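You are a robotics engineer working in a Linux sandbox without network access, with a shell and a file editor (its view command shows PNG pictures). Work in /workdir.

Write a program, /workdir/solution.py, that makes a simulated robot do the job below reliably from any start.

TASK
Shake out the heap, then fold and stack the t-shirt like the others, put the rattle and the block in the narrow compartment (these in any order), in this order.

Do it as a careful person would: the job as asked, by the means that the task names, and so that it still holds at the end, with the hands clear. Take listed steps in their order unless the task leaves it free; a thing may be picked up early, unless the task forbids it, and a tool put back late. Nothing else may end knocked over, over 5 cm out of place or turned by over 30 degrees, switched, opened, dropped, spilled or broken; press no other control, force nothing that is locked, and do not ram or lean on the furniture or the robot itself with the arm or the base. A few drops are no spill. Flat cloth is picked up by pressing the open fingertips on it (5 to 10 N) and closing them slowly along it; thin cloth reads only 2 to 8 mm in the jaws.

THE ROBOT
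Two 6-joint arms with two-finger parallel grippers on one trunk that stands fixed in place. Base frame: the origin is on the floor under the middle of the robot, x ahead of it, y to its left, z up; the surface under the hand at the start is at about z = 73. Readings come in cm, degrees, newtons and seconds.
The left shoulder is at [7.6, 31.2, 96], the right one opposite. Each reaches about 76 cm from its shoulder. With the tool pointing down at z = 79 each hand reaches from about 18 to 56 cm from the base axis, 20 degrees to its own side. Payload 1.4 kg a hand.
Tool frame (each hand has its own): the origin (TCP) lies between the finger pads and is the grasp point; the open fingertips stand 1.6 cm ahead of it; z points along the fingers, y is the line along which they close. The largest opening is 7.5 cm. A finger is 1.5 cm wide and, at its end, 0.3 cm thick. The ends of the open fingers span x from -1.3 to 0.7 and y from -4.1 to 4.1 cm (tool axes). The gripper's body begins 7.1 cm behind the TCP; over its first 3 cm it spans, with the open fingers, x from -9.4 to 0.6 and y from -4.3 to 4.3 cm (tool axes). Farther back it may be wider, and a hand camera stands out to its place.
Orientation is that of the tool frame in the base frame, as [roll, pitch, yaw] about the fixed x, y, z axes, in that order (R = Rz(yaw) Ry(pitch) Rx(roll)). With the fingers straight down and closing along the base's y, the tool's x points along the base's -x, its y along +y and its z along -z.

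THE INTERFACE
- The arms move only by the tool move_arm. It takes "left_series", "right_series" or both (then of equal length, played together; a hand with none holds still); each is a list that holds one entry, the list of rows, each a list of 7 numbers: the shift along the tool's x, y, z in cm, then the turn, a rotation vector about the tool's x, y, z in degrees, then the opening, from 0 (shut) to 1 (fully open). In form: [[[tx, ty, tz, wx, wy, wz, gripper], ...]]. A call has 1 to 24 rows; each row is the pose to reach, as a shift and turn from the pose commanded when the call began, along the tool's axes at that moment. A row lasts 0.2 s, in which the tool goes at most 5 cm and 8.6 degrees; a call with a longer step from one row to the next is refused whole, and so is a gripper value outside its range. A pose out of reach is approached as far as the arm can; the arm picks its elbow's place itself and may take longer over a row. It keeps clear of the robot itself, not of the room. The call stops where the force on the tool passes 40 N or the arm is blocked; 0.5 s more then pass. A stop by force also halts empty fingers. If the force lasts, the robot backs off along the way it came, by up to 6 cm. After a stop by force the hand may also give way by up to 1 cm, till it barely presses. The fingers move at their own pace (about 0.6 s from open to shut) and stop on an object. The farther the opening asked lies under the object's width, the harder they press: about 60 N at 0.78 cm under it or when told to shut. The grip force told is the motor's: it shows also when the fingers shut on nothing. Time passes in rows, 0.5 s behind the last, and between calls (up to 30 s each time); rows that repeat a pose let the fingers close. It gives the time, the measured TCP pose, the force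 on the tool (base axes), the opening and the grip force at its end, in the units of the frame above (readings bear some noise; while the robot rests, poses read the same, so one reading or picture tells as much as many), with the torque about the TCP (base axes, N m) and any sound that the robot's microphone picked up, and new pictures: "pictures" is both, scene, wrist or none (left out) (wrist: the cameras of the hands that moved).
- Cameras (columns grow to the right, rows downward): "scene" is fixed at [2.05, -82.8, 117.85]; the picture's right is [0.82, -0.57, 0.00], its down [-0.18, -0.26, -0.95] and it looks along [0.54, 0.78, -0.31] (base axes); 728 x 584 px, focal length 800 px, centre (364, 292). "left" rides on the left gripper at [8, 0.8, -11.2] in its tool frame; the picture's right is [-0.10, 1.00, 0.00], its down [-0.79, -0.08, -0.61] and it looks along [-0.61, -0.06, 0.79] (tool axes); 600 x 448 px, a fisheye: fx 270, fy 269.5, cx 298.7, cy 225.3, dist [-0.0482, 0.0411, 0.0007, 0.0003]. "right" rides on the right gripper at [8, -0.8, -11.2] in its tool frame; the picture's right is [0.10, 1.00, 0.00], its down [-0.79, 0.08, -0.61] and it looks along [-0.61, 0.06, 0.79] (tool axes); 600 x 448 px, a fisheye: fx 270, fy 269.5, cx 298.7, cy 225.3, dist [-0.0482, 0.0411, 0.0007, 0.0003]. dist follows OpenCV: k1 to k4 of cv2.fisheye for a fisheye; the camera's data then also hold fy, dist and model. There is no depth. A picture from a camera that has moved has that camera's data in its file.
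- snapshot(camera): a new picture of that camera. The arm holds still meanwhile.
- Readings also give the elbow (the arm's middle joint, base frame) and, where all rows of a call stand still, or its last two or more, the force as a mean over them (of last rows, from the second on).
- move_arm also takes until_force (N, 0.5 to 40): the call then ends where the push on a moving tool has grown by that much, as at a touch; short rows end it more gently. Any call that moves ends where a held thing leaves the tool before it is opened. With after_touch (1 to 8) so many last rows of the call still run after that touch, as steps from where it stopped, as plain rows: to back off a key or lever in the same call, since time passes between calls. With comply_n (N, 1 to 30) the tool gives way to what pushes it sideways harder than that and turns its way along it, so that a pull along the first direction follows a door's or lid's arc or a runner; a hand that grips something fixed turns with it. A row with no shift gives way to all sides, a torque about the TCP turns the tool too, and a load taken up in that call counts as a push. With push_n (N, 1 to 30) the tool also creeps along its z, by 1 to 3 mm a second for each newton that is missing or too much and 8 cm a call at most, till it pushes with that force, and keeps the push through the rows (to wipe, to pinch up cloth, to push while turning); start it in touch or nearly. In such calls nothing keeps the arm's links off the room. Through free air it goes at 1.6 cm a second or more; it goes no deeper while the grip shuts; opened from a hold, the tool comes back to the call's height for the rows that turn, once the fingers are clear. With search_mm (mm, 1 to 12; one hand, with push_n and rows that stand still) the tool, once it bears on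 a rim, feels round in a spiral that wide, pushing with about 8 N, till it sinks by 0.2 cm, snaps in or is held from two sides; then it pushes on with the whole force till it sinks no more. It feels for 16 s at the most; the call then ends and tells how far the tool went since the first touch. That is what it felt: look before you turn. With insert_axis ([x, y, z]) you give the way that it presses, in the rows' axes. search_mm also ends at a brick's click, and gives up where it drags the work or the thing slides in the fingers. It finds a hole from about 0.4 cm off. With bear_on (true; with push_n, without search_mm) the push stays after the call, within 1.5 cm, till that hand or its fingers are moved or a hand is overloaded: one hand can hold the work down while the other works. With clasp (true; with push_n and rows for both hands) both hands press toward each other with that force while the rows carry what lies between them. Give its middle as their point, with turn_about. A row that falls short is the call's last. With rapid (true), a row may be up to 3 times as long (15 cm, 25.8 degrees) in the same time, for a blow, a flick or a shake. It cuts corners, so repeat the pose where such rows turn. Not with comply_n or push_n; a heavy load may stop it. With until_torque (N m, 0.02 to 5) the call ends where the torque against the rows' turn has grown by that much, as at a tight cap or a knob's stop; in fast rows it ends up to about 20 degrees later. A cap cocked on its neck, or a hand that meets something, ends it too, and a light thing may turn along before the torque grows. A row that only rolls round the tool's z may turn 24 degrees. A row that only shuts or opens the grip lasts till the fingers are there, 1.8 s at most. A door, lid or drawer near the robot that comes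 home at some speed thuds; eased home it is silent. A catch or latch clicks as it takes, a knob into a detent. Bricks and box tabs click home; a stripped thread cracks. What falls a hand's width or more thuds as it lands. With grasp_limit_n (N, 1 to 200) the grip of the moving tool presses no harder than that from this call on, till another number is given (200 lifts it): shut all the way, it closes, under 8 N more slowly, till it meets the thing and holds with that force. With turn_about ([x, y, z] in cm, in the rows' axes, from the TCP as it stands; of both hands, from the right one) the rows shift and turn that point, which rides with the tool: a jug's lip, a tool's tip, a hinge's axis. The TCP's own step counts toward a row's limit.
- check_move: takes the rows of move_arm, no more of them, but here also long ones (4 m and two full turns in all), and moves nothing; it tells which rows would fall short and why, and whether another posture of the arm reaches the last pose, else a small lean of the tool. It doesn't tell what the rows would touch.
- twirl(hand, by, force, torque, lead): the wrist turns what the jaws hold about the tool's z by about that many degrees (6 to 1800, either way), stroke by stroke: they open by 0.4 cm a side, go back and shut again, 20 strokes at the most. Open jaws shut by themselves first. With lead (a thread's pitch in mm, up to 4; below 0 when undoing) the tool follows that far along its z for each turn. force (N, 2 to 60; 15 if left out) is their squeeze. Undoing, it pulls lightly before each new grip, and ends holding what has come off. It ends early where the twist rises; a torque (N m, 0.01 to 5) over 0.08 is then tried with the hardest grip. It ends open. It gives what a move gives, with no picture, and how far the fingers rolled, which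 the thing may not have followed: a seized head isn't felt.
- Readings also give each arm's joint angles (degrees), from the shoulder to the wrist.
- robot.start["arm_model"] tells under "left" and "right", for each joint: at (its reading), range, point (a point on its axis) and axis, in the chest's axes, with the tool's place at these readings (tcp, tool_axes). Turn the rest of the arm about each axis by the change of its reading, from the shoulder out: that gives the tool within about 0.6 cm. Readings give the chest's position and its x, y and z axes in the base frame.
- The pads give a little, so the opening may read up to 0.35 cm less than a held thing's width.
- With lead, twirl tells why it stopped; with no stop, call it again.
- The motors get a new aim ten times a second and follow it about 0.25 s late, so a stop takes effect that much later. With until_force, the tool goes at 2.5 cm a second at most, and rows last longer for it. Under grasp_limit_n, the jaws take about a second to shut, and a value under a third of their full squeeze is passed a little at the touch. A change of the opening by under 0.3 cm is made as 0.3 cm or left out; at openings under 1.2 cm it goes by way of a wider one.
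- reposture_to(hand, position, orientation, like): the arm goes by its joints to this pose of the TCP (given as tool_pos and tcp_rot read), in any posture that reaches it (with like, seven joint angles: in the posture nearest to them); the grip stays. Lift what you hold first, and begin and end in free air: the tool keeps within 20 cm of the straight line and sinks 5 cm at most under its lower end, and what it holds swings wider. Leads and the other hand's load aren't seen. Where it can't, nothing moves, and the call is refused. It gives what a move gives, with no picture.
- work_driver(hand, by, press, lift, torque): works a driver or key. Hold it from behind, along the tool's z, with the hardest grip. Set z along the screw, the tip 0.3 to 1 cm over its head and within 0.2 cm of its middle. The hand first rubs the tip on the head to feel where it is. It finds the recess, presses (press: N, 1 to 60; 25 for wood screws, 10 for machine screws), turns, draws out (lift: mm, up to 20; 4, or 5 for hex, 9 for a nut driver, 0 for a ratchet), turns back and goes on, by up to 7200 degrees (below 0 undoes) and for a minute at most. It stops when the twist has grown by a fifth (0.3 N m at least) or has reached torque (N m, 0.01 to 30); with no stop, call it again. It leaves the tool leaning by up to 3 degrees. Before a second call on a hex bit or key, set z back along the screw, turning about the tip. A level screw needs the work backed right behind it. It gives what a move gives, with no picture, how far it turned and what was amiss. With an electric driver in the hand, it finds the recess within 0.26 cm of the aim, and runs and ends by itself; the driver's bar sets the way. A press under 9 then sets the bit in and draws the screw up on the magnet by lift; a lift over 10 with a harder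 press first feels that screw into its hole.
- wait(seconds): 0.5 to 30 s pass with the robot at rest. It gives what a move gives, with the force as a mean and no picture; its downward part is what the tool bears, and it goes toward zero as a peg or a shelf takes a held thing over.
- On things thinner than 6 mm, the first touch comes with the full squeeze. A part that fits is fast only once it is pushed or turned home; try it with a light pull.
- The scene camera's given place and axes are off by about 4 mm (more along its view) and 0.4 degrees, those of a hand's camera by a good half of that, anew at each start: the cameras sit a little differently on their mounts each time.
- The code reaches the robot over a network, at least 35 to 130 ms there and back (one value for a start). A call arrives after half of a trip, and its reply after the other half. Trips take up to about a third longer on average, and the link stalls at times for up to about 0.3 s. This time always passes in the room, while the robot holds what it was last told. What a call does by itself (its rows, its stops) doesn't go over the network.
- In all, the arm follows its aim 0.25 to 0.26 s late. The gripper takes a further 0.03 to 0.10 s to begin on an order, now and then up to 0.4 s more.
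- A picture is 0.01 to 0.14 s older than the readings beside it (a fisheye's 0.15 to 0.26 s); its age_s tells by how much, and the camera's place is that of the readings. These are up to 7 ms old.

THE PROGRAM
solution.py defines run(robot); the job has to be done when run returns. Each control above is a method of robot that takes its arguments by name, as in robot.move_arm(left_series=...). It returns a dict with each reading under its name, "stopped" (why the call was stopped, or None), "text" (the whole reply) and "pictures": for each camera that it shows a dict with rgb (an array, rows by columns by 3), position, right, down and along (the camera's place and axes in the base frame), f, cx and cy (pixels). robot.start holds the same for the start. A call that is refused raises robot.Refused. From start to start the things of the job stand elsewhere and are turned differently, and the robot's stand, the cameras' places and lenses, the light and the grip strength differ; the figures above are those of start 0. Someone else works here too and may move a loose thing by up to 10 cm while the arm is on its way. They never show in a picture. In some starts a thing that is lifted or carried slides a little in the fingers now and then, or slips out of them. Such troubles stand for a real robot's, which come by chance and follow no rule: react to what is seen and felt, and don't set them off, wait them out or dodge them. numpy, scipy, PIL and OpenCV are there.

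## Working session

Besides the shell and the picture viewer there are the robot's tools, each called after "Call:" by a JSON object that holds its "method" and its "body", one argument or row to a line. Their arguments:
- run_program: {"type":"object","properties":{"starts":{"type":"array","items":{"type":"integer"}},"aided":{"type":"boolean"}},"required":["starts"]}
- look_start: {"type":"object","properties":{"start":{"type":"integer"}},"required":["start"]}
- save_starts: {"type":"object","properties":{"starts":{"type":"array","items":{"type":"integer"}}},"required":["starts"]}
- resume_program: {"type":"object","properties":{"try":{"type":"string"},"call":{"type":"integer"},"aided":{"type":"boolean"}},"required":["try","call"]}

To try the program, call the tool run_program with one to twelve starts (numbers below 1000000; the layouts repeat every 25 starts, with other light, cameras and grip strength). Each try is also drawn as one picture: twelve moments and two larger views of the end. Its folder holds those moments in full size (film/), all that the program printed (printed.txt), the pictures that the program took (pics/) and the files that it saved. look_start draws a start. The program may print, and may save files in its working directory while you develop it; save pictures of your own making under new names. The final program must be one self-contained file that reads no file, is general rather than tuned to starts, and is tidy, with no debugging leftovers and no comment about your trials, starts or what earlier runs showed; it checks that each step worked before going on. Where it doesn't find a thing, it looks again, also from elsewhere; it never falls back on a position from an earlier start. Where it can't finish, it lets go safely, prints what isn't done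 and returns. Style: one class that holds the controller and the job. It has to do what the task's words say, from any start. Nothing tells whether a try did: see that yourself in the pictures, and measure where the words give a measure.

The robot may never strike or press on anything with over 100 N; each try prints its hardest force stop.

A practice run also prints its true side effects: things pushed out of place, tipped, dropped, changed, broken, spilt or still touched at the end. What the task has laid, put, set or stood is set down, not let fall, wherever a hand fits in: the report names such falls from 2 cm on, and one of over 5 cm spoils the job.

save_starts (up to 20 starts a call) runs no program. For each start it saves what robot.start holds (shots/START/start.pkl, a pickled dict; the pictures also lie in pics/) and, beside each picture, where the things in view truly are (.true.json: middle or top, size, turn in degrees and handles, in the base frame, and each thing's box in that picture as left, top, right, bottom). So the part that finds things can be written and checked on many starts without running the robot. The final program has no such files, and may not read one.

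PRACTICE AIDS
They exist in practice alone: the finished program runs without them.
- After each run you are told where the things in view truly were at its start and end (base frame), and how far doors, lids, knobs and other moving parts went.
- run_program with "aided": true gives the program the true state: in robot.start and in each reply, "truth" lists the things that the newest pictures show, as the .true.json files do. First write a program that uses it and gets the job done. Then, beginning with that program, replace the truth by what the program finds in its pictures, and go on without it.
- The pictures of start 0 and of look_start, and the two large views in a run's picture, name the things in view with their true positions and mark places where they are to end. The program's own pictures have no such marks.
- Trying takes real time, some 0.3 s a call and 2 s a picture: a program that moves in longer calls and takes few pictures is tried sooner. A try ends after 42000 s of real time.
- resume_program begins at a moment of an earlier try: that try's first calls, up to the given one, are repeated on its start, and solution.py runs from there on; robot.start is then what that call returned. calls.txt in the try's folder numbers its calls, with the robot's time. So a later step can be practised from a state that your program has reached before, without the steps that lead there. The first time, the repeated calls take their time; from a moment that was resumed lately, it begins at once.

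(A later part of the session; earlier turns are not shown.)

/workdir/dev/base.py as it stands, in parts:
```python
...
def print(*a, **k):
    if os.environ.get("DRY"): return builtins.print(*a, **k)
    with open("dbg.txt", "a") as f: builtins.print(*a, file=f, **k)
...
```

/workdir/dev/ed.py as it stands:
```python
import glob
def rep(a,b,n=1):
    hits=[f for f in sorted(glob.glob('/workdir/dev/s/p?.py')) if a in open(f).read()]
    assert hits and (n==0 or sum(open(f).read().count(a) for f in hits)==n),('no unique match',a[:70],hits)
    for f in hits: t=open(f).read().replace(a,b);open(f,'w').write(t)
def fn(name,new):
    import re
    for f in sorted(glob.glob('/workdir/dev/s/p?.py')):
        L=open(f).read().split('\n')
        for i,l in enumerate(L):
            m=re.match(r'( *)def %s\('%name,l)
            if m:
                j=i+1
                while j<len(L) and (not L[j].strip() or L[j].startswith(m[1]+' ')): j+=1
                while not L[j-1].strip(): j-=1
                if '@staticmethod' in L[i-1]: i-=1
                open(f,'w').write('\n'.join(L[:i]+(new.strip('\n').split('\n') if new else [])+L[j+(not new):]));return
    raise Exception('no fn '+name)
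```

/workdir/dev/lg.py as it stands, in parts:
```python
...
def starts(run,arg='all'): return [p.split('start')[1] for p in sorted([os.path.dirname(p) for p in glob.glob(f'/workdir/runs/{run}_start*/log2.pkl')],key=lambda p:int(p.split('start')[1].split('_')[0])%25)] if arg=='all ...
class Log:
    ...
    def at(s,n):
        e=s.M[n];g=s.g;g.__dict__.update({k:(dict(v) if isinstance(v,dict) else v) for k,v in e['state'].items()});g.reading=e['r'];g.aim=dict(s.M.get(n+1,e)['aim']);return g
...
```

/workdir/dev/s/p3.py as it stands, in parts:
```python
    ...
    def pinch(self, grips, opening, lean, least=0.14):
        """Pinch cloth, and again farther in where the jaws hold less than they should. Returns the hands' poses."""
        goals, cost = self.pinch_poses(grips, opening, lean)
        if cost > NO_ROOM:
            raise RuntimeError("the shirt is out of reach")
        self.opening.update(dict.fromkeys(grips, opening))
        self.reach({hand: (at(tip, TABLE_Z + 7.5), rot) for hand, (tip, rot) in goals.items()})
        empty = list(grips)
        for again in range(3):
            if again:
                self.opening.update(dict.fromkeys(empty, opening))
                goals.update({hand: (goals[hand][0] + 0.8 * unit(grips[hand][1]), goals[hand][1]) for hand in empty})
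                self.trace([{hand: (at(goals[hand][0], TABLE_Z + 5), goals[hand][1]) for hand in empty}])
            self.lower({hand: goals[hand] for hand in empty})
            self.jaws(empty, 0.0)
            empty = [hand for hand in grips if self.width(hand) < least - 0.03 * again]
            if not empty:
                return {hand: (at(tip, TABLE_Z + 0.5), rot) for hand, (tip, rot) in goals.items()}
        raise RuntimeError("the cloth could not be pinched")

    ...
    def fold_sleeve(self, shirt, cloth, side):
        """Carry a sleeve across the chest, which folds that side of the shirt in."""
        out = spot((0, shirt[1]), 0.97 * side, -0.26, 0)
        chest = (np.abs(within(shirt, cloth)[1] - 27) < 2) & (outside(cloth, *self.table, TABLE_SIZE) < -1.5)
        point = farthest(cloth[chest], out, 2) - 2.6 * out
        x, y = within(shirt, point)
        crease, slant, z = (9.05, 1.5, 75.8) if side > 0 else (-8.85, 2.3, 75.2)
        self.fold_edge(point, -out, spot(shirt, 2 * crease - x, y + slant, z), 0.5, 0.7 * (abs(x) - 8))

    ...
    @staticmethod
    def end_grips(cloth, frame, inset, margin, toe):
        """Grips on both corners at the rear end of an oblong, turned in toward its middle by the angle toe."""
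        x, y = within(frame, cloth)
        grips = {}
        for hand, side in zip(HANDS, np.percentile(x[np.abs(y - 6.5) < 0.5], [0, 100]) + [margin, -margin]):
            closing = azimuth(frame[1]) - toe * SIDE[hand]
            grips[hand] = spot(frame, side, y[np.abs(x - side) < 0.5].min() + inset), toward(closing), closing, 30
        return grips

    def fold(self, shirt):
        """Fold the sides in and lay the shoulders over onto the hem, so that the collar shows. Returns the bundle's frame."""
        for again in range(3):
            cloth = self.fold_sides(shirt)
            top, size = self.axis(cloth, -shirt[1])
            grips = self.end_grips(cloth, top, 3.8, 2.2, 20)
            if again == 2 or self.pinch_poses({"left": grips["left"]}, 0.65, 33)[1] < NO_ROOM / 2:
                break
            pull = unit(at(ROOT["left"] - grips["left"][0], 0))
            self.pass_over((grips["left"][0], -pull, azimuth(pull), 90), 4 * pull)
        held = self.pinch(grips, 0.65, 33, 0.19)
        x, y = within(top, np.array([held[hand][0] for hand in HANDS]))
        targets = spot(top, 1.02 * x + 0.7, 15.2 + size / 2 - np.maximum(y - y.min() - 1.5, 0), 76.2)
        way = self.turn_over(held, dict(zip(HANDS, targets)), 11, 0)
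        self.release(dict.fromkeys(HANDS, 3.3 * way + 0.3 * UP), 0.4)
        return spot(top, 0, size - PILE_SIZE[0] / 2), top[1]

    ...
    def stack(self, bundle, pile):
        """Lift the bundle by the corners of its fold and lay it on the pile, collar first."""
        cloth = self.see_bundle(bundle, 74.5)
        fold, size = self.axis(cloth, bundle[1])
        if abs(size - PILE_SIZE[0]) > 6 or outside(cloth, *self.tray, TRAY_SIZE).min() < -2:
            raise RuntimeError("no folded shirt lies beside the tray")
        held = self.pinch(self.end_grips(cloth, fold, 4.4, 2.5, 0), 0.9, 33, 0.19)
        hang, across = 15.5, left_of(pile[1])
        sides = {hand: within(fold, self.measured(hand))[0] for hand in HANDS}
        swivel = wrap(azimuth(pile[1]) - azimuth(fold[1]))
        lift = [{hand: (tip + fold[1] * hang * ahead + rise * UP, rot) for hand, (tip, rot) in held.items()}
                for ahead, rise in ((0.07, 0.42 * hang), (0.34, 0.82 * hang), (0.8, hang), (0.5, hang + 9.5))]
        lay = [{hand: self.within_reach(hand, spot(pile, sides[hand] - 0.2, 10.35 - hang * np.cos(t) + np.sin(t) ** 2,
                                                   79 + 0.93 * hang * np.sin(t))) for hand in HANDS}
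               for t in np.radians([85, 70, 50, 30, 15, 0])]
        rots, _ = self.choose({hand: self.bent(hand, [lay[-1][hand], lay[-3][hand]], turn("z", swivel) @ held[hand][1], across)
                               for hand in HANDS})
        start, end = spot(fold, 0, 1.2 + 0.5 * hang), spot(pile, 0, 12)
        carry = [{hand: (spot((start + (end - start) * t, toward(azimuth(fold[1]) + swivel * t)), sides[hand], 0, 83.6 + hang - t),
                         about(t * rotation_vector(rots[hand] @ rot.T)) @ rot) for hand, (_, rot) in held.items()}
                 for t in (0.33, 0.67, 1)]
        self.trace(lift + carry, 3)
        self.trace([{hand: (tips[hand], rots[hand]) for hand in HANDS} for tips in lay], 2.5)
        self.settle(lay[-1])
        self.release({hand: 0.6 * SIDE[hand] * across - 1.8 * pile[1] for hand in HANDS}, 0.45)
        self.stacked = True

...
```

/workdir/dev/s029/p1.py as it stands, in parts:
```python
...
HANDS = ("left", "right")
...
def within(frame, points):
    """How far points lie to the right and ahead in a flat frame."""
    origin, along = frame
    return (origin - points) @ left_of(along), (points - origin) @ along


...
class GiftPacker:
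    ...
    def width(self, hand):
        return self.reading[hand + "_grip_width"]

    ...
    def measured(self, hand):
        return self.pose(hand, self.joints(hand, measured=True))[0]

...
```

```bash
cd /workdir/dev; sed -n 380,740p s/p3.py
```

```text
        lay = [{hand: self.within_reach(hand, spot(pile, sides[hand] - 0.2, 10.35 - hang * np.cos(t) + np.sin(t) ** 2,
                                                   79 + 0.93 * hang * np.sin(t))) for hand in HANDS}
               for t in np.radians([85, 70, 50, 30, 15, 0])]
        rots, _ = self.choose({hand: self.bent(hand, [lay[-1][hand], lay[-3][hand]], turn("z", swivel) @ held[hand][1], across)
                               for hand in HANDS})
        start, end = spot(fold, 0, 1.2 + 0.5 * hang), spot(pile, 0, 12)
        carry = [{hand: (spot((start + (end - start) * t, toward(azimuth(fold[1]) + swivel * t)), sides[hand], 0, 83.6 + hang - t),
                         about(t * rotation_vector(rots[hand] @ rot.T)) @ rot) for hand, (_, rot) in held.items()}
                 for t in (0.33, 0.67, 1)]
        self.trace(lift + carry, 3)
        self.trace([{hand: (tips[hand], rots[hand]) for hand in HANDS} for tips in lay], 2.5)
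        self.settle(lay[-1])
        self.release({hand: 0.6 * SIDE[hand] * across - 1.8 * pile[1] for hand in HANDS}, 0.45)
        self.stacked = True

    @staticmethod
    def pushes(cloth, edge, slack):
        """Start and end points for pushing in what sticks out ahead of an edge of the pile, given as a flat frame."""
        x, y = within(edge, cloth)
        beyond = {place: np.max(y[np.abs(x - place) < 2.6], initial=0) for place in (-7, -2.3, 2.3, 7)}
        return [spot(edge, place, [out + 2, 0.3], PILE_Z - 0.6) for place, out in beyond.items() if out > 0.8 and y.max() > slack]

    def tuck(self, pushes):
        """Push an edge of the shirt in with the shut fingers of the hand that gets at it best."""
        yaw, lean = combinations(range(0, 360, 15), range(1, 46, 4))
        points = [*pushes[0], *pushes[-1], pushes[-1][0] + 7 * UP, pushes[0][0] + 7 * UP]
        choices = [self.choose({hand: (points, tool(yaw, lean), np.abs(lean - 13) + abs(length(points[0] - ROOT[hand]) - 40))})
                   for hand in HANDS]
        rots, cost = min(choices, key=lambda choice: choice[1])
        if cost < 200:
            [(hand, rot)] = rots.items()
            self.opening[hand] = 0.0
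            self.reach({hand: (points[-1], rot)})
            way = [start + (end - start) * t + rise * UP for start, end in pushes
                   for t, rise in ((0, 3), (0, 0.6), (0, 0), (0.8, 0), (1, 0), (0.4, 0.3), (0.2, 3))]
            self.trace([{hand: (tip, rot)} for tip in way + [way[-1] + 4 * UP]], 1.5)

    def square_up(self, pile):
        """Push in the edges of the stacked shirt that stick out over those of the pile."""
        offset = pile[0] - self.tray[0]
        for again in range(4):
            view = self.find_tray()
            pile = self.tray[0] + offset, pile[1]
            near = outside(GRID, *pile, PILE_SIZE) < 8
            cloth = GRID[morph(self.from_above(view, PILE_Z + 1.2, view.cloth)[0] & near, cv2.MORPH_OPEN, 1)]
            if len(cloth) < 100 * CELLS_PER_CM ** 2:
                raise RuntimeError("the shirt is not on the pile")
            edges = [(pile[0] + out * half, out)
                     for out, half in zip(toward(azimuth(pile[1]) + np.array([-90, 90, 0, 180])), PILE_SIZE[[1, 1, 0, 0]] / 2)]
            todo = [self.pushes(cloth, edge, 1.2 + 0.2 * again) for edge in edges]
            if again == 3 or not any(todo):
                break
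            for pushes in filter(None, todo):
                with suppress(*self.troubles):
                    self.attempt(self.tuck, pushes, tries=1)
        if not all(-3 < within(edge, cloth)[1].max() < 2.5 for edge in edges):
            raise RuntimeError("the shirt's edges are off those of the pile")

    # ---- The tray ----

    def find_tray(self):
        """Look at the tray afresh. Returns the view of it."""
        view = self.view_of(at(corners(*self.tray, TRAY_SIZE + 6), RIM_Z), ["right"])
        tray = self.see_tray([view]) or self.see_tray(self.survey())
        if tray is None:
            raise RuntimeError("the tray is not in view")
        self.tray = tray[0], tray[1] * np.sign(tray[1] @ self.tray[1])
        return view

    def clear_of_beam(self, tray, leeway, swivels=(0,)):
        """A place within leeway of the given one at which the stack stays best clear of the robot's beam."""
        radius, angle, swivel = combinations(np.linspace(0, leeway, 8), range(0, 360, 15), swivels)
        moved = tray[0] + radius[:, None] * toward(angle), toward(azimuth(tray[1]) + swivel)
        stack = perimeter(corners(spot(moved, 0, PILE_IN_TRAY), moved[1], PILE_SIZE), 40)
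        shift = self.tray_shift(moved, tray)
        cost = (shift + shift ** 2 / (leeway + 1) + 1e4 * (shift > leeway + 0.01) + 0.15 * np.abs(swivel)
                + 3 * (np.maximum(1 - outside(stack, *BEAM_OUTLINE), 0) ** 2).sum(0)
                + 40 * np.maximum(1.2 - self.from_wall(corners(*moved, TRAY_SIZE)).min(0), 0))
        return moved[0][cost.argmin()], moved[1][cost.argmin()]

    @staticmethod
    def tray_shift(tray, other):
        """How far the tray's middle, or the pile in it, lies from where it does at another place."""
        return np.maximum(*(length(spot(tray, 0, ahead) - spot(other, 0, ahead)) for ahead in (0, PILE_IN_TRAY)))

    def tray_path(self, start, goal):
        shift, swivel = goal[0] - start[0], wrap(azimuth(goal[1]) - azimuth(start[1]))
        return [self.clear_of_beam((start[0] + shift * t, toward(azimuth(start[1]) + swivel * t)),
                                   length(shift) * t * (1 - t) * 1.5) for t in np.linspace(0, 1, 6)]

    def slide_tray(self, goal):
        """Slide the tray by a side of its rim."""
        shift, swivel = goal[0] - self.tray[0], wrap(azimuth(goal[1]) - azimuth(self.tray[1]))
        path, options = self.tray_path(self.tray, goal), []
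        for right, ahead in ((-12.1, 13.5), (12.1, 13.5), (-12.1, 4), (12.1, 4), (-12.1, -7), (12.1, -7)):
            tips = [spot(tray, right, ahead, 74.3) for tray in path]
            points, rots, cost = self.level(tips[0], azimuth(self.tray[1]) + 90, 0, 10)
            cost = cost + self.crowding("right", [tips[-1], tips[-1] + 7 * UP], turn("z", swivel) @ rots)
            rots, cost = self.choose({"right": (points, rots, cost)})
            lever = abs((tips[0] - self.tray[0]) @ left_of(unit(shift)))
            cost += lever + (ahead < 9) * (15 + 100 * self.stacked) + 10 * (right > 0)
            if self.heap is not None:
                cost += 30 * max(0, 17 - length(tips[0] - self.heap))
            options.append((cost, tips, rots["right"]))
        cost, tips, rot = min(options, key=lambda option: option[0])
        if cost > NO_ROOM:
            raise RuntimeError("the tray is out of reach")
        self.opening["right"] = 0.42
        self.reach({"right": (tips[0] + 9 * UP, rot)})
        self.trace([{"right": (tips[0] + 3 * UP, rot)}], 3)
        self.settle({"right": tips[0] + 3 * UP})
        self.shift(["right"], -3 * UP, step=1.5)
        self.jaws(["right"], 0.0)
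        if 0.3 < self.width("right") < 1.5:
            self.tray = None
            try:
                self.trace([{"right": (tip, turn("z", swivel * t) @ rot)} for tip, t in zip(tips[1:], np.arange(1, 6) / 5)], 2)
                self.settle({"right": at(tips[-1], self.measured("right")[2])})
            finally:
                self.tray = goal[0] + at(self.measured("right") - tips[-1], 0), goal[1]
        self.jaws(["right"], 0.33)
        self.shift(["right"], 9 * UP)

    def bring_tray(self, goal, tolerance):
        """Slide the tray till it is seen to stand at the goal. Returns the last view of it."""
        for slides in range(5):
            if slides:
                self.slide_tray(goal)
            view = self.find_tray()
            if max(length(self.tray[0] - goal[0]), 15 * length(self.tray[1] - goal[1])) < tolerance * (1 + slides / 5):
                return view
        raise RuntimeError("the tray did not get to its place")

    # ---- The toys ----

    def toy_grips(self, name, hand):
        """Fingertip points, rotations and costs of the ways in which a hand can take a toy."""
        middle, along = self.toys[name]
        sides, rolls = ((0, 180), (-20, 0, 20)) if name == "rattle" else ((0, 90, 180, 270), (0,))
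        side, off, lean, roll = combinations(sides, range(-40, 41, 10), range(-20, 65, 7), rolls)
        yaw = azimuth(along) + side + off
        rots = about(toward(yaw) * roll[:, None]) @ tool(yaw, lean)
        spans = rots[:, :, 1] * TOY_OPENING[name] * JAWS / 2
        tips = at(middle + 1.2 * rots[:, :, 2], np.maximum(middle[2] - 1.25, TABLE_Z + 0.15 + np.abs(spans[:, 2:])))
        cost = (0.5 * np.abs(lean - 10) + off ** 2 / 20 + np.abs(roll)
                + self.crowding(hand, [tips, hover(tips, rots), tips + 8 * UP], rots))
        fingers = middle + np.array([spans, -spans])
        cost += 60 * np.maximum(1.5 - np.abs(outside(fingers, *self.tray, TRAY_SIZE)).min(0), 0)
        for other in self.toys.keys() - {name}:
            cost += 60 * np.maximum(2 - outside(fingers, *self.toys[other], TOY_SIZE[other]).min(0), 0)
        return tips, rots, cost

    def easiest(self, names):
        return min(names, key=lambda name: min(self.toy_grips(name, hand)[2].min() for hand in HANDS))

    def plan_carry(self, name, hand, places):
        """The best way for a hand to take a toy to one of the places (point, azimuths or None, cost)."""
        tips, rots, cost = self.toy_grips(name, hand)
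        best, plans = np.argsort(cost)[:60], []
        for place, angles, extra in places:
            grip, angle, roll = combinations(best, range(0, 360, 20) if angles is None else angles,
                                             (-20, -10, 0, 10, 20) if name == "rattle" else (0,))
            held_along = azimuth(rots[grip][:, :, 1]) - 90
            turns = about(toward(angle) * roll[:, None]) @ turn("z", angle - held_along)
            down, there = place + turns @ (tips[grip] - self.toys[name][0])[..., None] @ [1], turns @ rots[grip]
            total = (cost[grip] + extra + np.abs(roll) + 100 * np.abs(there[:, 2, 1]) ** 2
                     + self.crowding(hand, [down, down + 10 * UP], there))
            i = total.argmin()
            plans.append((total[i], hand, (tips[grip[i]], rots[grip[i]]), (down[i], there[i]), (place, toward(angle[i]))))
        return min(plans, key=lambda plan: plan[0])

    def search_toys(self, names):
        """Look over the table, stretch by stretch and from other places, till these toys are found."""
        for right in (-13, 13, -40, 40):
            if not set(names) <= self.toys.keys():
                self.toys.update(self.see_toys(self.view_of(ring(spot(self.table, right, 0), 22)), None))
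        for sweep in (0, 1):
            if not set(names) <= self.toys.keys():
                self.note_toys(self.survey(sweep))

    def find_toy(self, name):
        """Look for a toy where it was last known to be, and then everywhere."""
        last = self.toys.pop(name, None)
        if last is not None:
            self.toys.update(self.see_toys(self.view_of(ring(last[0], 17)), None))
        self.search_toys([name])
        if name not in self.toys:
            raise RuntimeError(f"the {name} was not found")

    def carry_toy(self, name, places):
        """Pick a toy up and set it down at one of the places."""
        for _ in range(5):
            cost, hand, (tip, rot), _, _ = min((self.plan_carry(name, hand, places) for hand in HANDS), key=lambda plan: plan[0])
            if cost > NO_ROOM:
                raise RuntimeError(f"the {name} is out of reach")
            self.opening[hand] = 1.0
            self.reach({hand: (hover(tip, rot), rot)})
            seen = self.see_toys(self.look([hand])[0], None).get(name)
            if seen is None or length(seen[0] - self.toys[name][0]) > 3:
                self.find_toy(name)
                continue
            self.toys[name] = seen
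            cost, _, (tip, rot), (down, there), result = self.plan_carry(name, hand, places)
            if cost < NO_ROOM and self.take_toy(name, hand, tip, rot):
                break
            self.find_toy(name)
        else:
            raise RuntimeError(f"the {name} could not be picked up")
        self.travel({hand: (at(down, max(81, self.ground(down, 12) + 5)), there)}, 81.5)
        self.toys[name] = result
        self.set_down(hand, down, there)

    def set_down(self, hand, tip, rot):
        """Lower a held toy in small steps till it bears the hand, and let it go."""
        self.trace([{hand: (tip + 4.5 * UP, rot)}], 3)
        self.settle({hand: tip + 4.5 * UP})
        free = max(0, self.measured(hand)[2] - self.pose(hand)[0][2])
        for drop in (2.7, 0.6, 0.6, 0.5, 0.4):
            self.shift([hand], -drop * UP, step=1.0)
            if self.measured(hand)[2] - self.pose(hand)[0][2] > free + 0.75:
                break
        self.jaws([hand], min(1.0, (self.width(hand) + 1.6) / JAWS))
        self.shift([hand], 2 * UP - 2 * rot[:, 2], 12 * UP - 2 * rot[:, 2], step=3)

    def take_toy(self, name, hand, tip, rot):
        """Grip a toy and lift it. Returns whether it is held."""
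        self.opening[hand] = TOY_OPENING[name]
        near = (tip + hover(tip, rot)) / 2
        self.trace([{hand: (hover(tip, rot), rot)}, {hand: (near, rot)}])
        self.settle({hand: near})
        self.shift([hand], tip - near, step=1.0)
        if self.measured(hand)[2] < tip[2] + 2:
            self.jaws([hand], 0.0)
        held = self.opening[hand] == 0 and 0.7 < self.width(hand) < 4.4
        if not held:
            self.jaws([hand], TOY_OPENING[name])
        self.shift([hand], 8 * UP, step=2)
        return held and self.width(hand) > 0.7

    def free_places(self, name, taken, wanted):
        """Places for a toy on the bare table, away from its edges and the taken rectangles, and near a point."""
        right, ahead = combinations(range(-52, 53, 2), range(-19, 18, 2))
        points = spot(self.table, right, ahead, MIDDLE_Z[name])
        taken = taken + [(*toy, TOY_SIZE[other]) for other, toy in self.toys.items() if other != name]
        gap = np.min([outside(points, *area) for area in taken + [(*self.tray, TRAY_SIZE), BEAM_OUTLINE]], 0)
        brink = np.minimum(TABLE_SIZE[1] / 2 - np.abs(right), TABLE_SIZE[0] / 2 + ahead)
        places = []
        for hand in HANDS:
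            cost = (15 * np.maximum(TOY_SIZE[name][0] / 2 + 5 - gap, 0) + 0.3 * length(points - wanted)
                    + 3 * np.maximum(np.abs(length(points - ROOT[hand]) - 38) - 12, 0) + 0.4 * np.maximum(16 - brink, 0) ** 2)
            places += [(points[i], None, cost[i]) for i in np.argsort(cost)[:12:4]]
        return places

    def make_room(self, shirt):
        """Set aside the toys that lie where the shirt or the tray will be, and the tray if it is in the way."""
        aside, near = self.plan_aside(shirt), self.plan_tray((spot(shirt, 0, 9.5), shirt[1]))[1]
        taken = [(spot(shirt, 0, 10), shirt[1], (20, 32)), (spot(shirt, 0, 28), shirt[1], (22, 48)),
                 (self.heap, self.table[1], (22, 24))]
        taken += [(*tray, TRAY_SIZE) for tray in self.tray_path(aside, near)]
        self.search_toys(TOYS)
        names = [name for name, toy in self.toys.items()
                 if min(outside(corners(*toy, TOY_SIZE[name]), *area).min() for area in taken) < 3]
        while names:
            name = self.easiest(names)
            self.carry_toy(name, self.free_places(name, taken, self.toys[name][0]))
            names.remove(name)
        if length(aside[0] - self.tray[0]) > 3:
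            self.bring_tray(aside, 2)

    def packed(self, name):
        compartment = spot(self.tray, 0, COMPARTMENT_IN_TRAY), self.tray[1], (7.7, 23.4)
        ends = TOY_SIZE[name][:2] - 3.5
        return name in self.toys and outside(corners(*self.toys[name], ends), *compartment).max() < -0.5

    def pack_toy(self, name):
        """Put a toy into the compartment, by way of the table between the arms if no hand reaches both."""
        for _ in range(2):
            angles = azimuth(self.tray[1]) + np.array([90, -90] if name == "rattle" else [-30, -15, 0, 15, 30, 165, 180, 195])
            places = [(spot(self.tray, TOY_IN_COMPARTMENT[name], COMPARTMENT_IN_TRAY, MIDDLE_Z[name] + 0.6), angles, 0)]
            if min(self.plan_carry(name, hand, places)[0] for hand in HANDS) < 130:
                break
            self.carry_toy(name, self.free_places(name, [], ROOT["right"] + 38 * toward(40)))
        self.carry_toy(name, places)
        self.toys.update(self.see_toys(self.find_tray(), None))

    def pack_toys(self):
        self.search_toys(TOYS)
        for _ in TOYS:
            loose = [name for name in self.toys if not self.packed(name)]
            if loose:
                self.pack_toy(self.easiest(loose))
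        for name in TOYS:
            if not self.packed(name):
                raise RuntimeError(f"the {name} is not in the compartment")

    # ---- The job ----

    def let_go(self):
        """Set down whatever the hands hold, open them and raise them."""
        holding = {hand: self.pose(hand) for hand in HANDS if self.opening[hand] == 0 and self.width(hand) > 0.01}
        if holding:
            with suppress(*self.troubles):
                self.trace([{hand: (at(tip, min(tip[2], self.ground(tip, 2) + 1.5)), rot)
                             for hand, (tip, rot) in holding.items()}], 2.5)
        for hand in holding:
            with suppress(*self.troubles):
                self.jaws([hand], min(1.0, (self.width(hand) + 2.5) / JAWS))
        for hand in HANDS:
            with suppress(*self.troubles):
                self.shift([hand], max(0, 82 - self.pose(hand)[0][2]) * UP, step=2.5)
            with suppress(*self.troubles):
                self.ease(hand)
        with suppress(*self.troubles):
            self.shift(HANDS, 7 * UP)

    def attempt(self, step, *arguments, tries=4):
        """Do a step; where it fails, let go and begin it anew."""
        for left in reversed(range(tries)):
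            try:
                return step(*arguments)
            except self.troubles as trouble:
                print(f"{step.__name__}: {trouble}")
                self.let_go()
                if not left:
                    raise

    def stack_shirt(self):
        shirt = self.plan_shirt()
        self.attempt(self.make_room, shirt)
        bundle = self.attempt(self.fold, self.attempt(self.spread, shirt, tries=3), tries=3)
        pile = self.see_pile(self.attempt(self.bring_tray, self.plan_tray(bundle)[1], 2))
        self.attempt(self.stack, bundle, pile, tries=3)
        self.attempt(self.square_up, pile, tries=2)

    def fill_compartment(self):
        self.attempt(self.find_tray, tries=2)
        self.attempt(self.pack_toys, tries=6)

    def return_tray(self):
        goal = self.clear_of_beam(self.home, 3.3, range(-21, 22, 3))
        self.attempt(self.bring_tray, goal, min(1.3, 4 - self.tray_shift(goal, self.home)), tries=2)

    def work(self):
        """Do the job part by part, and tell what is left undone."""
        try:
            self.attempt(self.take_stock, tries=2)
        except self.troubles as trouble:
            print(f"Not done: the whole job ({trouble}).")
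            return
        for part, what in ((self.stack_shirt, "folding and stacking the shirt neatly"),
                           (self.fill_compartment, "putting the toys in the compartment"),
                           (self.return_tray, "putting the tray back")):
            try:
                part()
            except self.troubles as trouble:
                print(f"Not done: {what} ({trouble}).")
                self.let_go()


def run(robot):
    GiftPacker(robot).work()
```

```bash
cd /workdir/dev; cat t31.py | head -60; ls ../runs | tail -15; cat hf.py | head -50
```

```text
"""strip edges about the neck, hem edges about the axis, and bundle edges about the neck"""
from lg import *
A=[]
for run in sys.argv[1].split(','):
  for s in starts(run):
    L=Log(run,s);B=[e for e in L.rec('axis') if 'stack' in e['stage']]
    if not B: continue
    e=[e for e in L.rec('axis') if 'fold' in e['stage']][-1];top,size=e['out']
    def cloth(n,z): v=L.view(n);g=L.at(n);g.view_of=lambda *a:v;return g.see_cloth(spot(top,*SHIRT.T),z)
    x,y=within(top,cloth(e['n'],73.8));nk=within(top,np.array(L.truth(e['n'],'green')['neck']))[0]
    E=lambda a,b:np.percentile(x[(y>a)&(y<b)],[.3,99.7])
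    r=[*E(5,9)-nk,*E(17,21),*E(size-12,size)];f=B[0]['out'][0]
    x,y=within(f,cloth(B[0]['n'],74.5));nk=within(f,np.array(L.truth(B[0]['n'],'green')['neck']))[0]
    r+=[*E(2,3),*E(6,7),*E(10,30),nk];A.append(r);r=np.array(r)
    print(run,f'{s:>3}','top',r[:2],'mid',r[2:4],'hem',r[4:6],'| bundle y2.5',r[6:8],'y6.5',r[8:10],'far',r[10:12],'neck %.1f'%nk,'hems',len([p for p in L.rec('pinch') if 'fold_hem' in p['stage']]))
print(np.mean(A,0),np.std(A,0),sep='\n')
028_start80
028_start85
028_start99
029_start322
029_start62
029_start75
029_start82
029_start83
029_start85
029_start86
029_start87
029_start90
029_start91
029_start92
029_start93
"""hf.py RUNS: the half fold: fingertips and true neck in the strip's frame (0 = shoulder end), and the bundle's extent"""
from lg import *
for run in sys.argv[1].split(','):
  for s in starts(run):
    L=Log(run,s);A=[e for e in L.rec('axis') if 'fold' in e['stage']];B=[e for e in L.rec('axis') if 'stack' in e['stage']]
    if not B: continue
    top,size=A[-1]['out'];ns=[n for n in L.M if 'fold' in L.M[n]['stage'] and n>A[-1]['n']];o=f'{run} {s:>3} len {size:.1f}'
    def st(n): g=L.at(n);return np.array([within(top,g.measured(h)) for h in HANDS])
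    def nk(n): return np.array(within(top,np.array(L.truth(n,'green')['neck'])))
    def hm(n): return np.array(within(top,np.array(L.truth(n,'green')['own_corners'][:2]).mean(0)))
    p=[n for n in ns if L.M[n]['stage'][-2:]==['pinch','jaws']];t=[n for n in ns if 'turn_over' in L.M[n]['stage']][-1];b,bs=B[0]['out'];g=L.at(p[-1])
    o+=f" n{nk(A[-1]['n'])} x{len(p)} w{g.width('left')}/{g.width('right')} rel{nk(p[-1])-st(p[-1]).mean(0)} | over f{st(t).mean(0)-[0,size]} rel{nk(t)-st(t).mean(0)} | rls{nk(B[0]['n'])-nk(t)} end{nk(B[0]['n'])-[0,size]} dhem{hm(B[0]['n'])-hm(A[-1]['n'])} crease {size-within(top,b[0])[1]:.1f} size {bs:.1f}"
    print(o)
```

```bash
cd /workdir/dev; cat lg.py; cat wrap.py; cat var.py; cat build.sh
```

```text
import sys,pickle,glob,os
exec(compile(''.join(open(f'/workdir/dev/s/p{i}.py').read() for i in (1,2,3)),'sol','exec'))
np.set_printoptions(precision=1,suppress=True,linewidth=220,legacy='1.25')
def starts(run,arg='all'): return [p.split('start')[1] for p in sorted([os.path.dirname(p) for p in glob.glob(f'/workdir/runs/{run}_start*/log2.pkl')],key=lambda p:int(p.split('start')[1].split('_')[0])%25)] if arg=='all' else arg.split(',')
class Log:
    def __init__(s,run,start):
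        s.E=[];f=open(f'/workdir/runs/{run}_start{start}/log2.pkl','rb');s.name=start
        try:
            while 1: s.E.append(pickle.load(f))
        except Exception: pass
        s.M={e['n']:e for e in s.E if e['kind']=='move'};s.g=GiftPacker(SimpleNamespace(start=s.E[0]['r'],Refused=KeyError))
    def at(s,n):
        e=s.M[n];g=s.g;g.__dict__.update({k:(dict(v) if isinstance(v,dict) else v) for k,v in e['state'].items()});g.reading=e['r'];g.aim=dict(s.M.get(n+1,e)['aim']);return g
    def pic(s,n,c): p=s.M[n]['r']['pictures'][c];return dict(p,rgb=cv2.imdecode(p['rgb'],1))
    def hands(s,n): return [h for h in HANDS if h+'_series' in s.M[n]['kw']]
    def view(s,n,h=None): h=h or s.hands(n)[0];return s.at(n).interpret(h,s.pic(n,h))
    def find(s,*words): return [n for n,e in s.M.items() if all(any(x in e['stage'] for x in w.split('|')) for w in words)]
    def truth(s,n,name):
        for k in list(range(n,0,-1))+list(range(n,len(s.M))):
            T=[t for t in s.M[k]['r'].get('truth') or [] if name in t['name']]
            if T: return max(T,key=lambda t:t.get('centre',[0,0,0])[2])
    def rec(s,kind): return [e for e in s.E if e['kind']==kind]
    def top(s,n,frame,z,half,W,h=None):
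        h=h or s.hands(n)[0];g=s.at(n);p=s.pic(n,h);eye,ax=g.camera(SimpleNamespace(hand=h,joints=g.joints(h,True)));u=(np.arange(W)-W/2)*2*half/W
        im=cv2.remap(p['rgb'],to_pixels(p,(spot(frame,u[None],-u[:,None],z)-eye)@ax.T),None,cv2.INTER_CUBIC).astype(float)
        im=np.clip(im*150/max(30,np.median(im)),0,255).astype(np.uint8);cv2.putText(im,f'{s.name}:{n}{h[0]}',(2,14),0,.5,(255,0,0),1)
        return im,lambda X:tuple(int(W/2+k*v*W/2/half) for k,v in zip((1,-1),within(frame,X)))
def sheet(rows):
    n=max(map(len,rows));z=0*next(r[0] for r in rows if r);cv2.imwrite('/tmp/v.png',np.vstack([np.hstack(r+[z]*(n-len(r))) for r in rows])[...,::-1])
def grid(ims,c): sheet([ims[i:i+c] for i in range(0,len(ims),c)])


import os, pickle, sys, time, traceback
def _stage():
    f = sys._getframe(); n = []
    while f:
        if hasattr(GiftPacker, f.f_code.co_name) and not f.f_code.co_name.startswith("_"): n.append(f.f_code.co_name)
        f = f.f_back
    return [x for x in n[::-1] if x not in ("run", "send", "drive", "trace", "attempt", "work", "stack_shirt", "spread", "fill_compartment")]
class _Spy:
    def __init__(s, robot): s.robot = robot; s.start = robot.start; s.Refused = robot.Refused; s.file = open("log2.pkl", "wb"); s.n = 0; s.t0 = time.time()
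    def put(s, **e): pickle.dump(dict(e, n=s.n, stage=_stage()), s.file); s.file.flush()
    def move_arm(s, **kw):
        st = _stage(); own = "pictures" in kw
        if not own and st:
            if st[-1] in ("shake_out", "shake", "stack", "turn_over"): kw["pictures"] = "both"
            elif st[-1] == "lower" or st[-2:] in (["pinch", "jaws"], ["take_toy", "jaws"], ["carry_toy", "jaws"], ["slide_tray", "jaws"]): kw["pictures"] = "wrist"
        r = s.robot.move_arm(**kw); s.n += 1; q = {k: v for k, v in r.items() if k != "text"}; g = s.g
        q["pictures"] = {c: dict(p, rgb=cv2.imencode(".png" if own else ".jpg", p["rgb"])[1]) for c, p in (r.get("pictures") or {}).items()}
        s.put(kind="move", kw=kw, r=q, aim=dict(g.aim), wall=time.time() - s.t0, cpu=time.process_time(),
              state=dict(table=g.table, tray=g.tray, toys=dict(g.toys), joint_error=dict(g.joint_error), root=dict(g.root), stacked=g.stacked))
        return r
def _watch(name):
    f = getattr(GiftPacker, name); static = isinstance(GiftPacker.__dict__[name], staticmethod)
    def small(x):
        if isinstance(x, np.ndarray) and x.size > 200 or isinstance(x, SimpleNamespace): return None
        return [small(y) for y in x] if isinstance(x, (tuple, list)) else x
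    def _w(self, *a, **k):
        out = f(*a, **k) if static else f(self, *a, **k)
        self.robot.put(kind=name, args=small(a), out=small(out)); return out
    _w.__name__ = name; setattr(GiftPacker, name, _w)
def run(robot):
    for n in "plan_shirt face_collar align axis pinch turn_over see_pile see_tray heap_grips take_toy stack slide_tray carry_toy".split():
        if hasattr(GiftPacker, n): _watch(n)
    spy = _Spy(robot); spy.put(kind="start", r=robot.start); g = spy.g = GiftPacker(spy)
    _variant(g, robot)
    try:
        g.work()
    except Exception:
        tb = traceback.format_exc(); spy.put(kind="error", text=tb); print("EXC", tb[-400:])

def _variant(g, robot): pass
cd /workdir/dev; cat s/p1.py s/p2.py s/p3.py $@ > ../solution.py; python -m py_compile ../solution.py && wc -l ../solution.py
```

```bash
cd /workdir/dev; python t31.py 028,029 2>&1 | cut -c1-200; python fv.py 029 86,87,322,62
```

```text
028  75 top [-7.1  8.9] mid [-8.5  7.5] hem [-8.3  7.7] | bundle y2.5 [-7.8  8.3] y6.5 [-8.3  7.9] far [-8.3  8.2] neck 0.3 hems 1
028 177 top [-7.5  8.8] mid [-7.3  8.2] hem [-7.3  8.2] | bundle y2.5 [-8.5  8.5] y6.5 [-8.8  8.5] far [-9.   8.2] neck -0.9 hems 1
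028  78 top [-9.2  8.1] mid [-7.9  8.7] hem [-7.4  8.9] | bundle y2.5 [-8.3  8.1] y6.5 [-9.1  8.4] far [-8.5  8.5] neck 0.7 hems 1
028  79 top [-7.9  8.5] mid [-7.8  8. ] hem [-6.9  8.7] | bundle y2.5 [-8.   7.8] y6.5 [-8.3  8.2] far [-8.3  8. ] neck -0.3 hems 1
028  80 top [-8.2  8. ] mid [-7.2  8.7] hem [-7.4  8.8] | bundle y2.5 [-8.8  8. ] y6.5 [-8.5  8.2] far [-8.   8.2] neck 0.8 hems 1
028  61 top [-8.8  8.6] mid [-7.8  8.6] hem [-7.2  8.6] | bundle y2.5 [-9.3  8.7] y6.5 [-9.   9.1] far [-8.4  8.7] neck 1.1 hems 1
028  62 top [-6.8  9. ] mid [-7.4  8.9] hem [-7.4 10. ] | bundle y2.5 [-9.6  8.6] y6.5 [-9.1  9.2] far [-8.3  9.4] neck -1.3 hems 1
028  67 top [-7.4  8.1] mid [-7.3  8.5] hem [-6.8  8.3] | bundle y2.5 [-8.5  7.9] y6.5 [-8.3  8. ] far [-7.7  8.2] neck 0.3 hems 1
028 322 top [-7.3  9.6] mid [-7.5  8. ] hem [-7.1  8.4] | bundle y2.5 [-8.3  7.7] y6.5 [-8.4  8.5] far [-8.6  8.2] neck -0.9 hems 1
028  99 top [-8.8  8.7] mid [-8.8  8.4] hem [-8.9  9.7] | bundle y2.5 [-8.6  8.7] y6.5 [-9.1  8.9] far [-9.3  9. ] neck -0.3 hems 0
029  75 top [-7.6  9.2] mid [-8.6  8.7] hem [-9.3  9.6] | bundle y2.5 [-8.9  9.3] y6.5 [-9.4  9.4] far [-9.8  9. ] neck -0.7 hems 0
029  82 top [-7.3  8.2] mid [-7.3  8. ] hem [-7.2  8.2] | bundle y2.5 [-8.4  8. ] y6.5 [-8.3  8.3] far [-8.3  8.5] neck -0.2 hems 1
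029  83 top [-7.7  9. ] mid [-7.6  7.3] hem [-7.1  6.8] | bundle y2.5 [-8.   7.8] y6.5 [-8.2  8.5] far [-8.5  8.4] neck -1.2 hems 2
029  85 top [-7.4 10.1] mid [-7.8  8.5] hem [-6.8  6.8] | bundle y2.5 [-8.3  8.5] y6.5 [-8.5  8.6] far [-8.4  8.6] neck -0.8 hems 2
029  86 top [-7.7  8.8] mid [-8.2  7.3] hem [-8.5  9.7] | bundle y2.5 [-9.8  8.8] y6.5 [-9.1  9.7] far [-8.6 10.8] neck -0.3 hems 0
029  62 top [-8.3  9.8] mid [-7.4  7.8] hem [-7.   7.6] | bundle y2.5 [-8.8  9. ] y6.5 [-8.8  9. ] far [-8.8  9.3] neck -0.9 hems 1
029  87 top [-6.8  8. ] mid [-7.3  8. ] hem [-7.4  8.9] | bundle y2.5 [-8.3  7.3] y6.5 [-8.6  8.3] far [-8.3  9.5] neck -0.3 hems 1
029  90 top [-7.9  8.8] mid [-7.9  8.6] hem [-8.2  9.4] | bundle y2.5 [-9.8  9.3] y6.5 [-9.4  9. ] far [-10.2   8.9] neck 1.5 hems 1
029  91 top [-7.2  8.6] mid [-8.9  7.8] hem [-9.2  8.9] | bundle y2.5 [-8.3  9. ] y6.5 [-8.7  8.8] far [-8.9  8.6] neck -0.3 hems 1
029  92 top [-7.7 10.1] mid [-7.7  8.3] hem [-7.3  8.3] | bundle y2.5 [-9.4  8.5] y6.5 [-8.9  8.7] far [-8.8  8.7] neck -0.8 hems 1
029  93 top [-8.   9.1] mid [-8.2  8.4] hem [-8.7  9.1] | bundle y2.5 [-8.6  8.9] y6.5 [-9.   8.7] far [-9.2  8.8] neck -0.7 hems 0
029 322 top [-7.6  8.2] mid [-8.2  8.1] hem [-7.6  8.4] | bundle y2.5 [-8.4  8.3] y6.5 [-9.   8.6] far [-8.8  8.3] neck -0.3 hems 2
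[-7.7  8.8 -7.9  8.2 -7.7  8.6 -8.7  8.4 -8.8  8.7 -8.7  8.7 -0.3]
[0.6 0.6 0.5 0.4 0.8 0.8 0.6 0.5 0.4 0.4 0.6 0.6 0.7]
```

View /tmp/v.png

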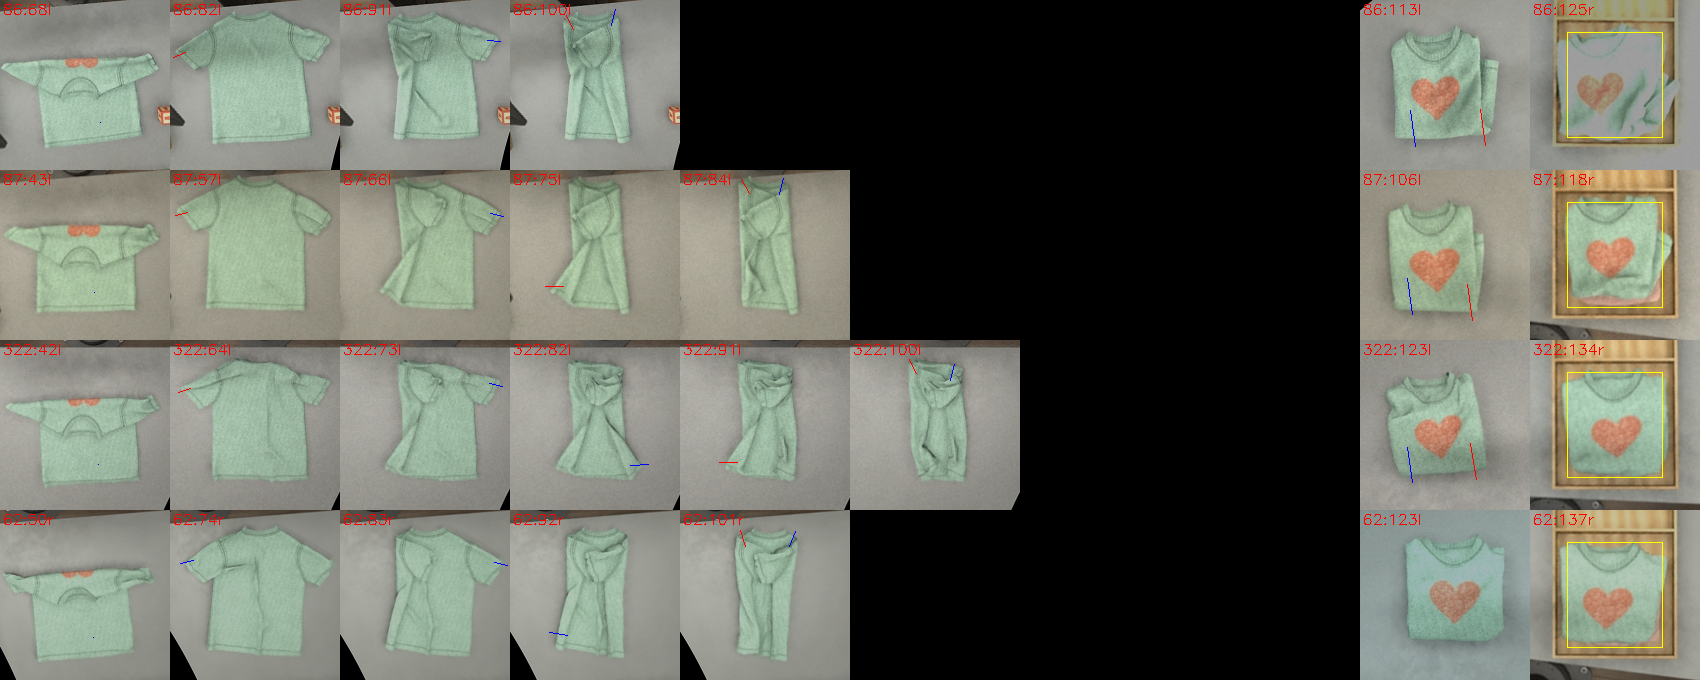

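```bash
cd /workdir/dev; cat > t34.py <<'E'
from lg import *
R=[]
for run in sys.argv[1].split(','):
  for s in starts(run):
    L=Log(run,s);p=[n for n in L.M if 'stack' in L.M[n]['stage'] and L.M[n]['stage'][-2:]==['pinch','jaws']]
    if p: r=L.M[p[0]]['r'];R.append((min(r['left_grip_width'],r['right_grip_width']),f"{run}:{s}(L{int(s)%25}) {r['left_grip_width']}/{r['right_grip_width']}"))
R.sort();print(len(R));print('; '.join(x for _,x in R[:22]))
E
python t34.py 024,025,026,027,028,029; grep -h "" ../runs/029_start83/printed.txt | head; cat t33.py | head -30
```

```text
65
024:69(L19) 0.43/0.29; 029:86(L11) 0.65/0.38; 028:322(L22) 0.73/0.43; 028:79(L4) 0.49/0.53; 029:83(L8) 0.68/0.49; 029:87(L12) 0.65/0.51; 024:81(L6) 0.53/0.62; 026:81(L6) 0.53/0.72; 024:60(L10) 0.54/0.78; 024:54(L4) 0.55/0.76; 027:119(L19) 0.56/0.68; 026:41(L16) 0.57/0.69; 025:46(L21) 0.81/0.59; 024:53(L3) 0.6/0.66; 029:91(L16) 0.6/0.75; 024:66(L16) 0.62/0.78; 025:94(L19) 0.62/0.73; 029:90(L15) 0.62/0.72; 026:53(L3) 0.63/0.72; 028:62(L12) 0.8/0.63; 029:62(L12) 0.8/0.63; 025:134(L9) 0.64/0.68
spread: a move was stopped: stopped in row 8 (left hand): the arm was blocked (hand on something outside); the commanded pose is now the measured one
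"""stacks as first laid, sorted by the thinner of the two grips; with the fingers' distance from the sides at y=3 and from the fold"""
from lg import *
R=[];W=190
for run in sys.argv[1].split(','):
  for s in starts(run):
    L=Log(run,s);B=[e for e in L.rec('axis') if 'stack' in e['stage']];Q=L.find('look','square_up')
    if not B or not Q: continue
    f=B[-1]['out'][0];v=L.view(B[-1]['n']);g=L.at(B[-1]['n']);g.view_of=lambda *a:v;x,y=within(f,g.see_cloth(spot(f,*SHIRT.T),74.5))
    p=[e for e in L.rec('pinch') if 'stack' in e['stage']][-1];g=L.at(p['n']);w=[g.width(h) for h in HANDS];P=np.array([within(f,g.measured(h)) for h in HANDS])
    side=np.abs(np.percentile(x[np.abs(y-3)<.5],[0,100])-P[:,0]);dep=[q[1]-y[np.abs(x-q[0])<.5].min() for q in P]
    im=L.top(Q[0],L.rec('stack')[-1]['args'][1],78.6,14,W)[0];im[:17]=255;im[-15:]=255
    cv2.putText(im,f"{run[1:]}:{s} w{w[0]:.2f},{w[1]:.2f}",(1,12),0,.42,(0,0,0),1);cv2.putText(im,f"s{side[0]:.1f},{side[1]:.1f} d{dep[0]:.1f},{dep[1]:.1f}",(1,W-3),0,.42,(0,0,0),1)
    R.append((min(w),im,w,side,dep))
R.sort(key=lambda r:r[0]);grid([r[1] for r in R],10)
for k in (0,1):
    X=np.array([[r[3][k],r[4][k],1] for r in R]);Y=np.array([r[2][k] for r in R]);print(HANDS[k],np.linalg.lstsq(X,Y,rcond=None)[0].round(2).tolist(),X.mean(0),X.std(0),Y.mean().round(2))
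```

```bash
cd /workdir/dev; cat > /tmp/e.py <<'E'
import sys; sys.path.insert(0,'/workdir/dev')
from ed import *
rep("least - 0.03 * again]","least * (1 - again / 5)]")
rep("(9.05, 1.5, 75.8) if side > 0 else (-8.85, 2.3, 75.2)","(9.3, 1.5, 75.8) if side > 0 else (-8.6, 2.3, 75.2)")
rep('''    def end_grips(cloth, frame, inset, margin, toe):
        """Grips on both corners at the rear end of an oblong, turned in toward its middle by the angle toe."""
        x, y = within(frame, cloth)
        grips = {}
        for hand, side in zip(HANDS, np.percentile(x[np.abs(y - 6.5) < 0.5], [0, 100]) + [margin, -margin]):
''','''    def end_grips(cloth, frame, insets, level, margin, toe):
        """Grips on an oblong's rear corners, a margin inside its sides at this level, turned in by the angle toe."""
        x, y = within(frame, cloth)
        sides, grips = np.percentile(x[np.abs(y - level) < 0.5], [0, 100]) + [margin, -margin], {}
        for hand, side, inset in zip(HANDS, sides, insets):
''')
rep("self.end_grips(cloth, top, 3.8, 2.2, 20)","self.end_grips(cloth, top, (3.8, 3.8), 6.5, 2.2, 20)")
rep("self.end_grips(cloth, fold, 4.4, 2.5, 0), 0.9, 33, 0.19)","self.end_grips(cloth, fold, (4.4, 4.7), 3.5, 2.5, 0), 0.9, 33, 0.5)")
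rep("1.02 * x + 0.7,","1.02 * x + 1.0,")
E
python /tmp/e.py; python - <<'E'
import sys; sys.path.insert(0,'/workdir/dev')
from lg import *
L=Log('029','83')
for n,e in L.M.items():
    if e['r']['stopped']: print(n,e['stage'],e['r']['stopped']); N=n
for n in range(N-6,N+8):
    e=L.M[n];g=L.at(n);print(n,e['stage'][-3:],[g.measured(h) for h in HANDS],[g.width(h) for h in HANDS],e['r']['left_force'],list(e['r']['pictures']))
E
```

```text
77 ['smooth', 'brush', 'lower'] stopped in row 8 (left hand): the arm was blocked (hand on something outside); the commanded pose is now the measured one
71 ['shake_out', 'release', 'jaws'] [array([35.8, -5.6, 74.3]), array([ 59.6, -38.8,  74.1])] [3.76, 3.76] [0.5, 0.9, 0.5] []
72 ['shake_out', 'release'] [array([33.8, -3. , 83.4]), array([ 60.6, -41.1,  83.5])] [3.76, 3.76] [-0.5, 0.2, -0.4] []
73 ['release', 'shake_off', 'jaws'] [array([33.9, -3. , 83.5]), array([ 60.6, -41.2,  83.5])] [0.0, 0.0] [0.3, -0.3, -0.4] []
74 ['view_of', 'reach', 'travel'] [array([ 26.2,  39.3, 103.1]), array([ 40.9, -22.1, 111.6])] [0.0, 0.0] [0.5, -1.1, -0.1] []
75 ['see_cloth', 'view_of', 'look'] [array([ 26.2,  39.3, 103.1]), array([ 40.9, -22.1, 111.6])] [0.0, 0.0] [0.3, -0.4, 1.4] ['right']
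76 ['brush', 'reach', 'travel'] [array([62.1, -8.8, 79.3]), array([ 61.7, -16.3,  80.3])] [0.0, 0.0] [-3.8, 2.6, 1.2] []
77 ['smooth', 'brush', 'lower'] [array([62.1, -8.9, 74.6]), array([ 61.6, -16.2,  80.4])] [0.0, 0.0] [1.0, 0.4, -1.1] ['left']
78 ['let_go', 'shift'] [array([62.1, -9. , 81.7]), array([ 61.6, -16.2,  80.3])] [0.0, 0.0] [2.7, -1.9, -0.8] []
79 ['let_go', 'ease'] [array([65.2, -3.9, 81.5]), array([ 61.6, -16.2,  80.3])] [0.0, 0.0] [1.4, 0.6, -0.2] []
80 ['let_go', 'shift'] [array([65.2, -3.9, 81.5]), array([ 61.4, -16.2,  81.2])] [0.0, 0.0] [0.4, -0.9, 0.4] []
81 ['let_go', 'shift'] [array([65.2, -3.8, 88.6]), array([ 61.6, -16.2,  88.6])] [0.0, 0.0] [0.1, -0.9, -0.5] []
82 ['view_of', 'reach', 'travel'] [array([ 26.1,  39.6, 102.5]), array([ 41. , -22. , 111.8])] [0.0, 0.0] [0.9, -0.5, 0.7] []
83 ['see_cloth', 'view_of', 'look'] [array([ 26.1,  39.6, 102.5]), array([ 41.1, -22. , 111.7])] [0.0, 0.0] [0.0, 0.3, 0.5] ['right']
84 ['pinch', 'reach', 'travel'] [array([36.4, -4.2, 80.3]), array([ 59.7, -40.2,  80.8])] [4.14, 4.14] [0.0, -0.3, 0.2] []
```

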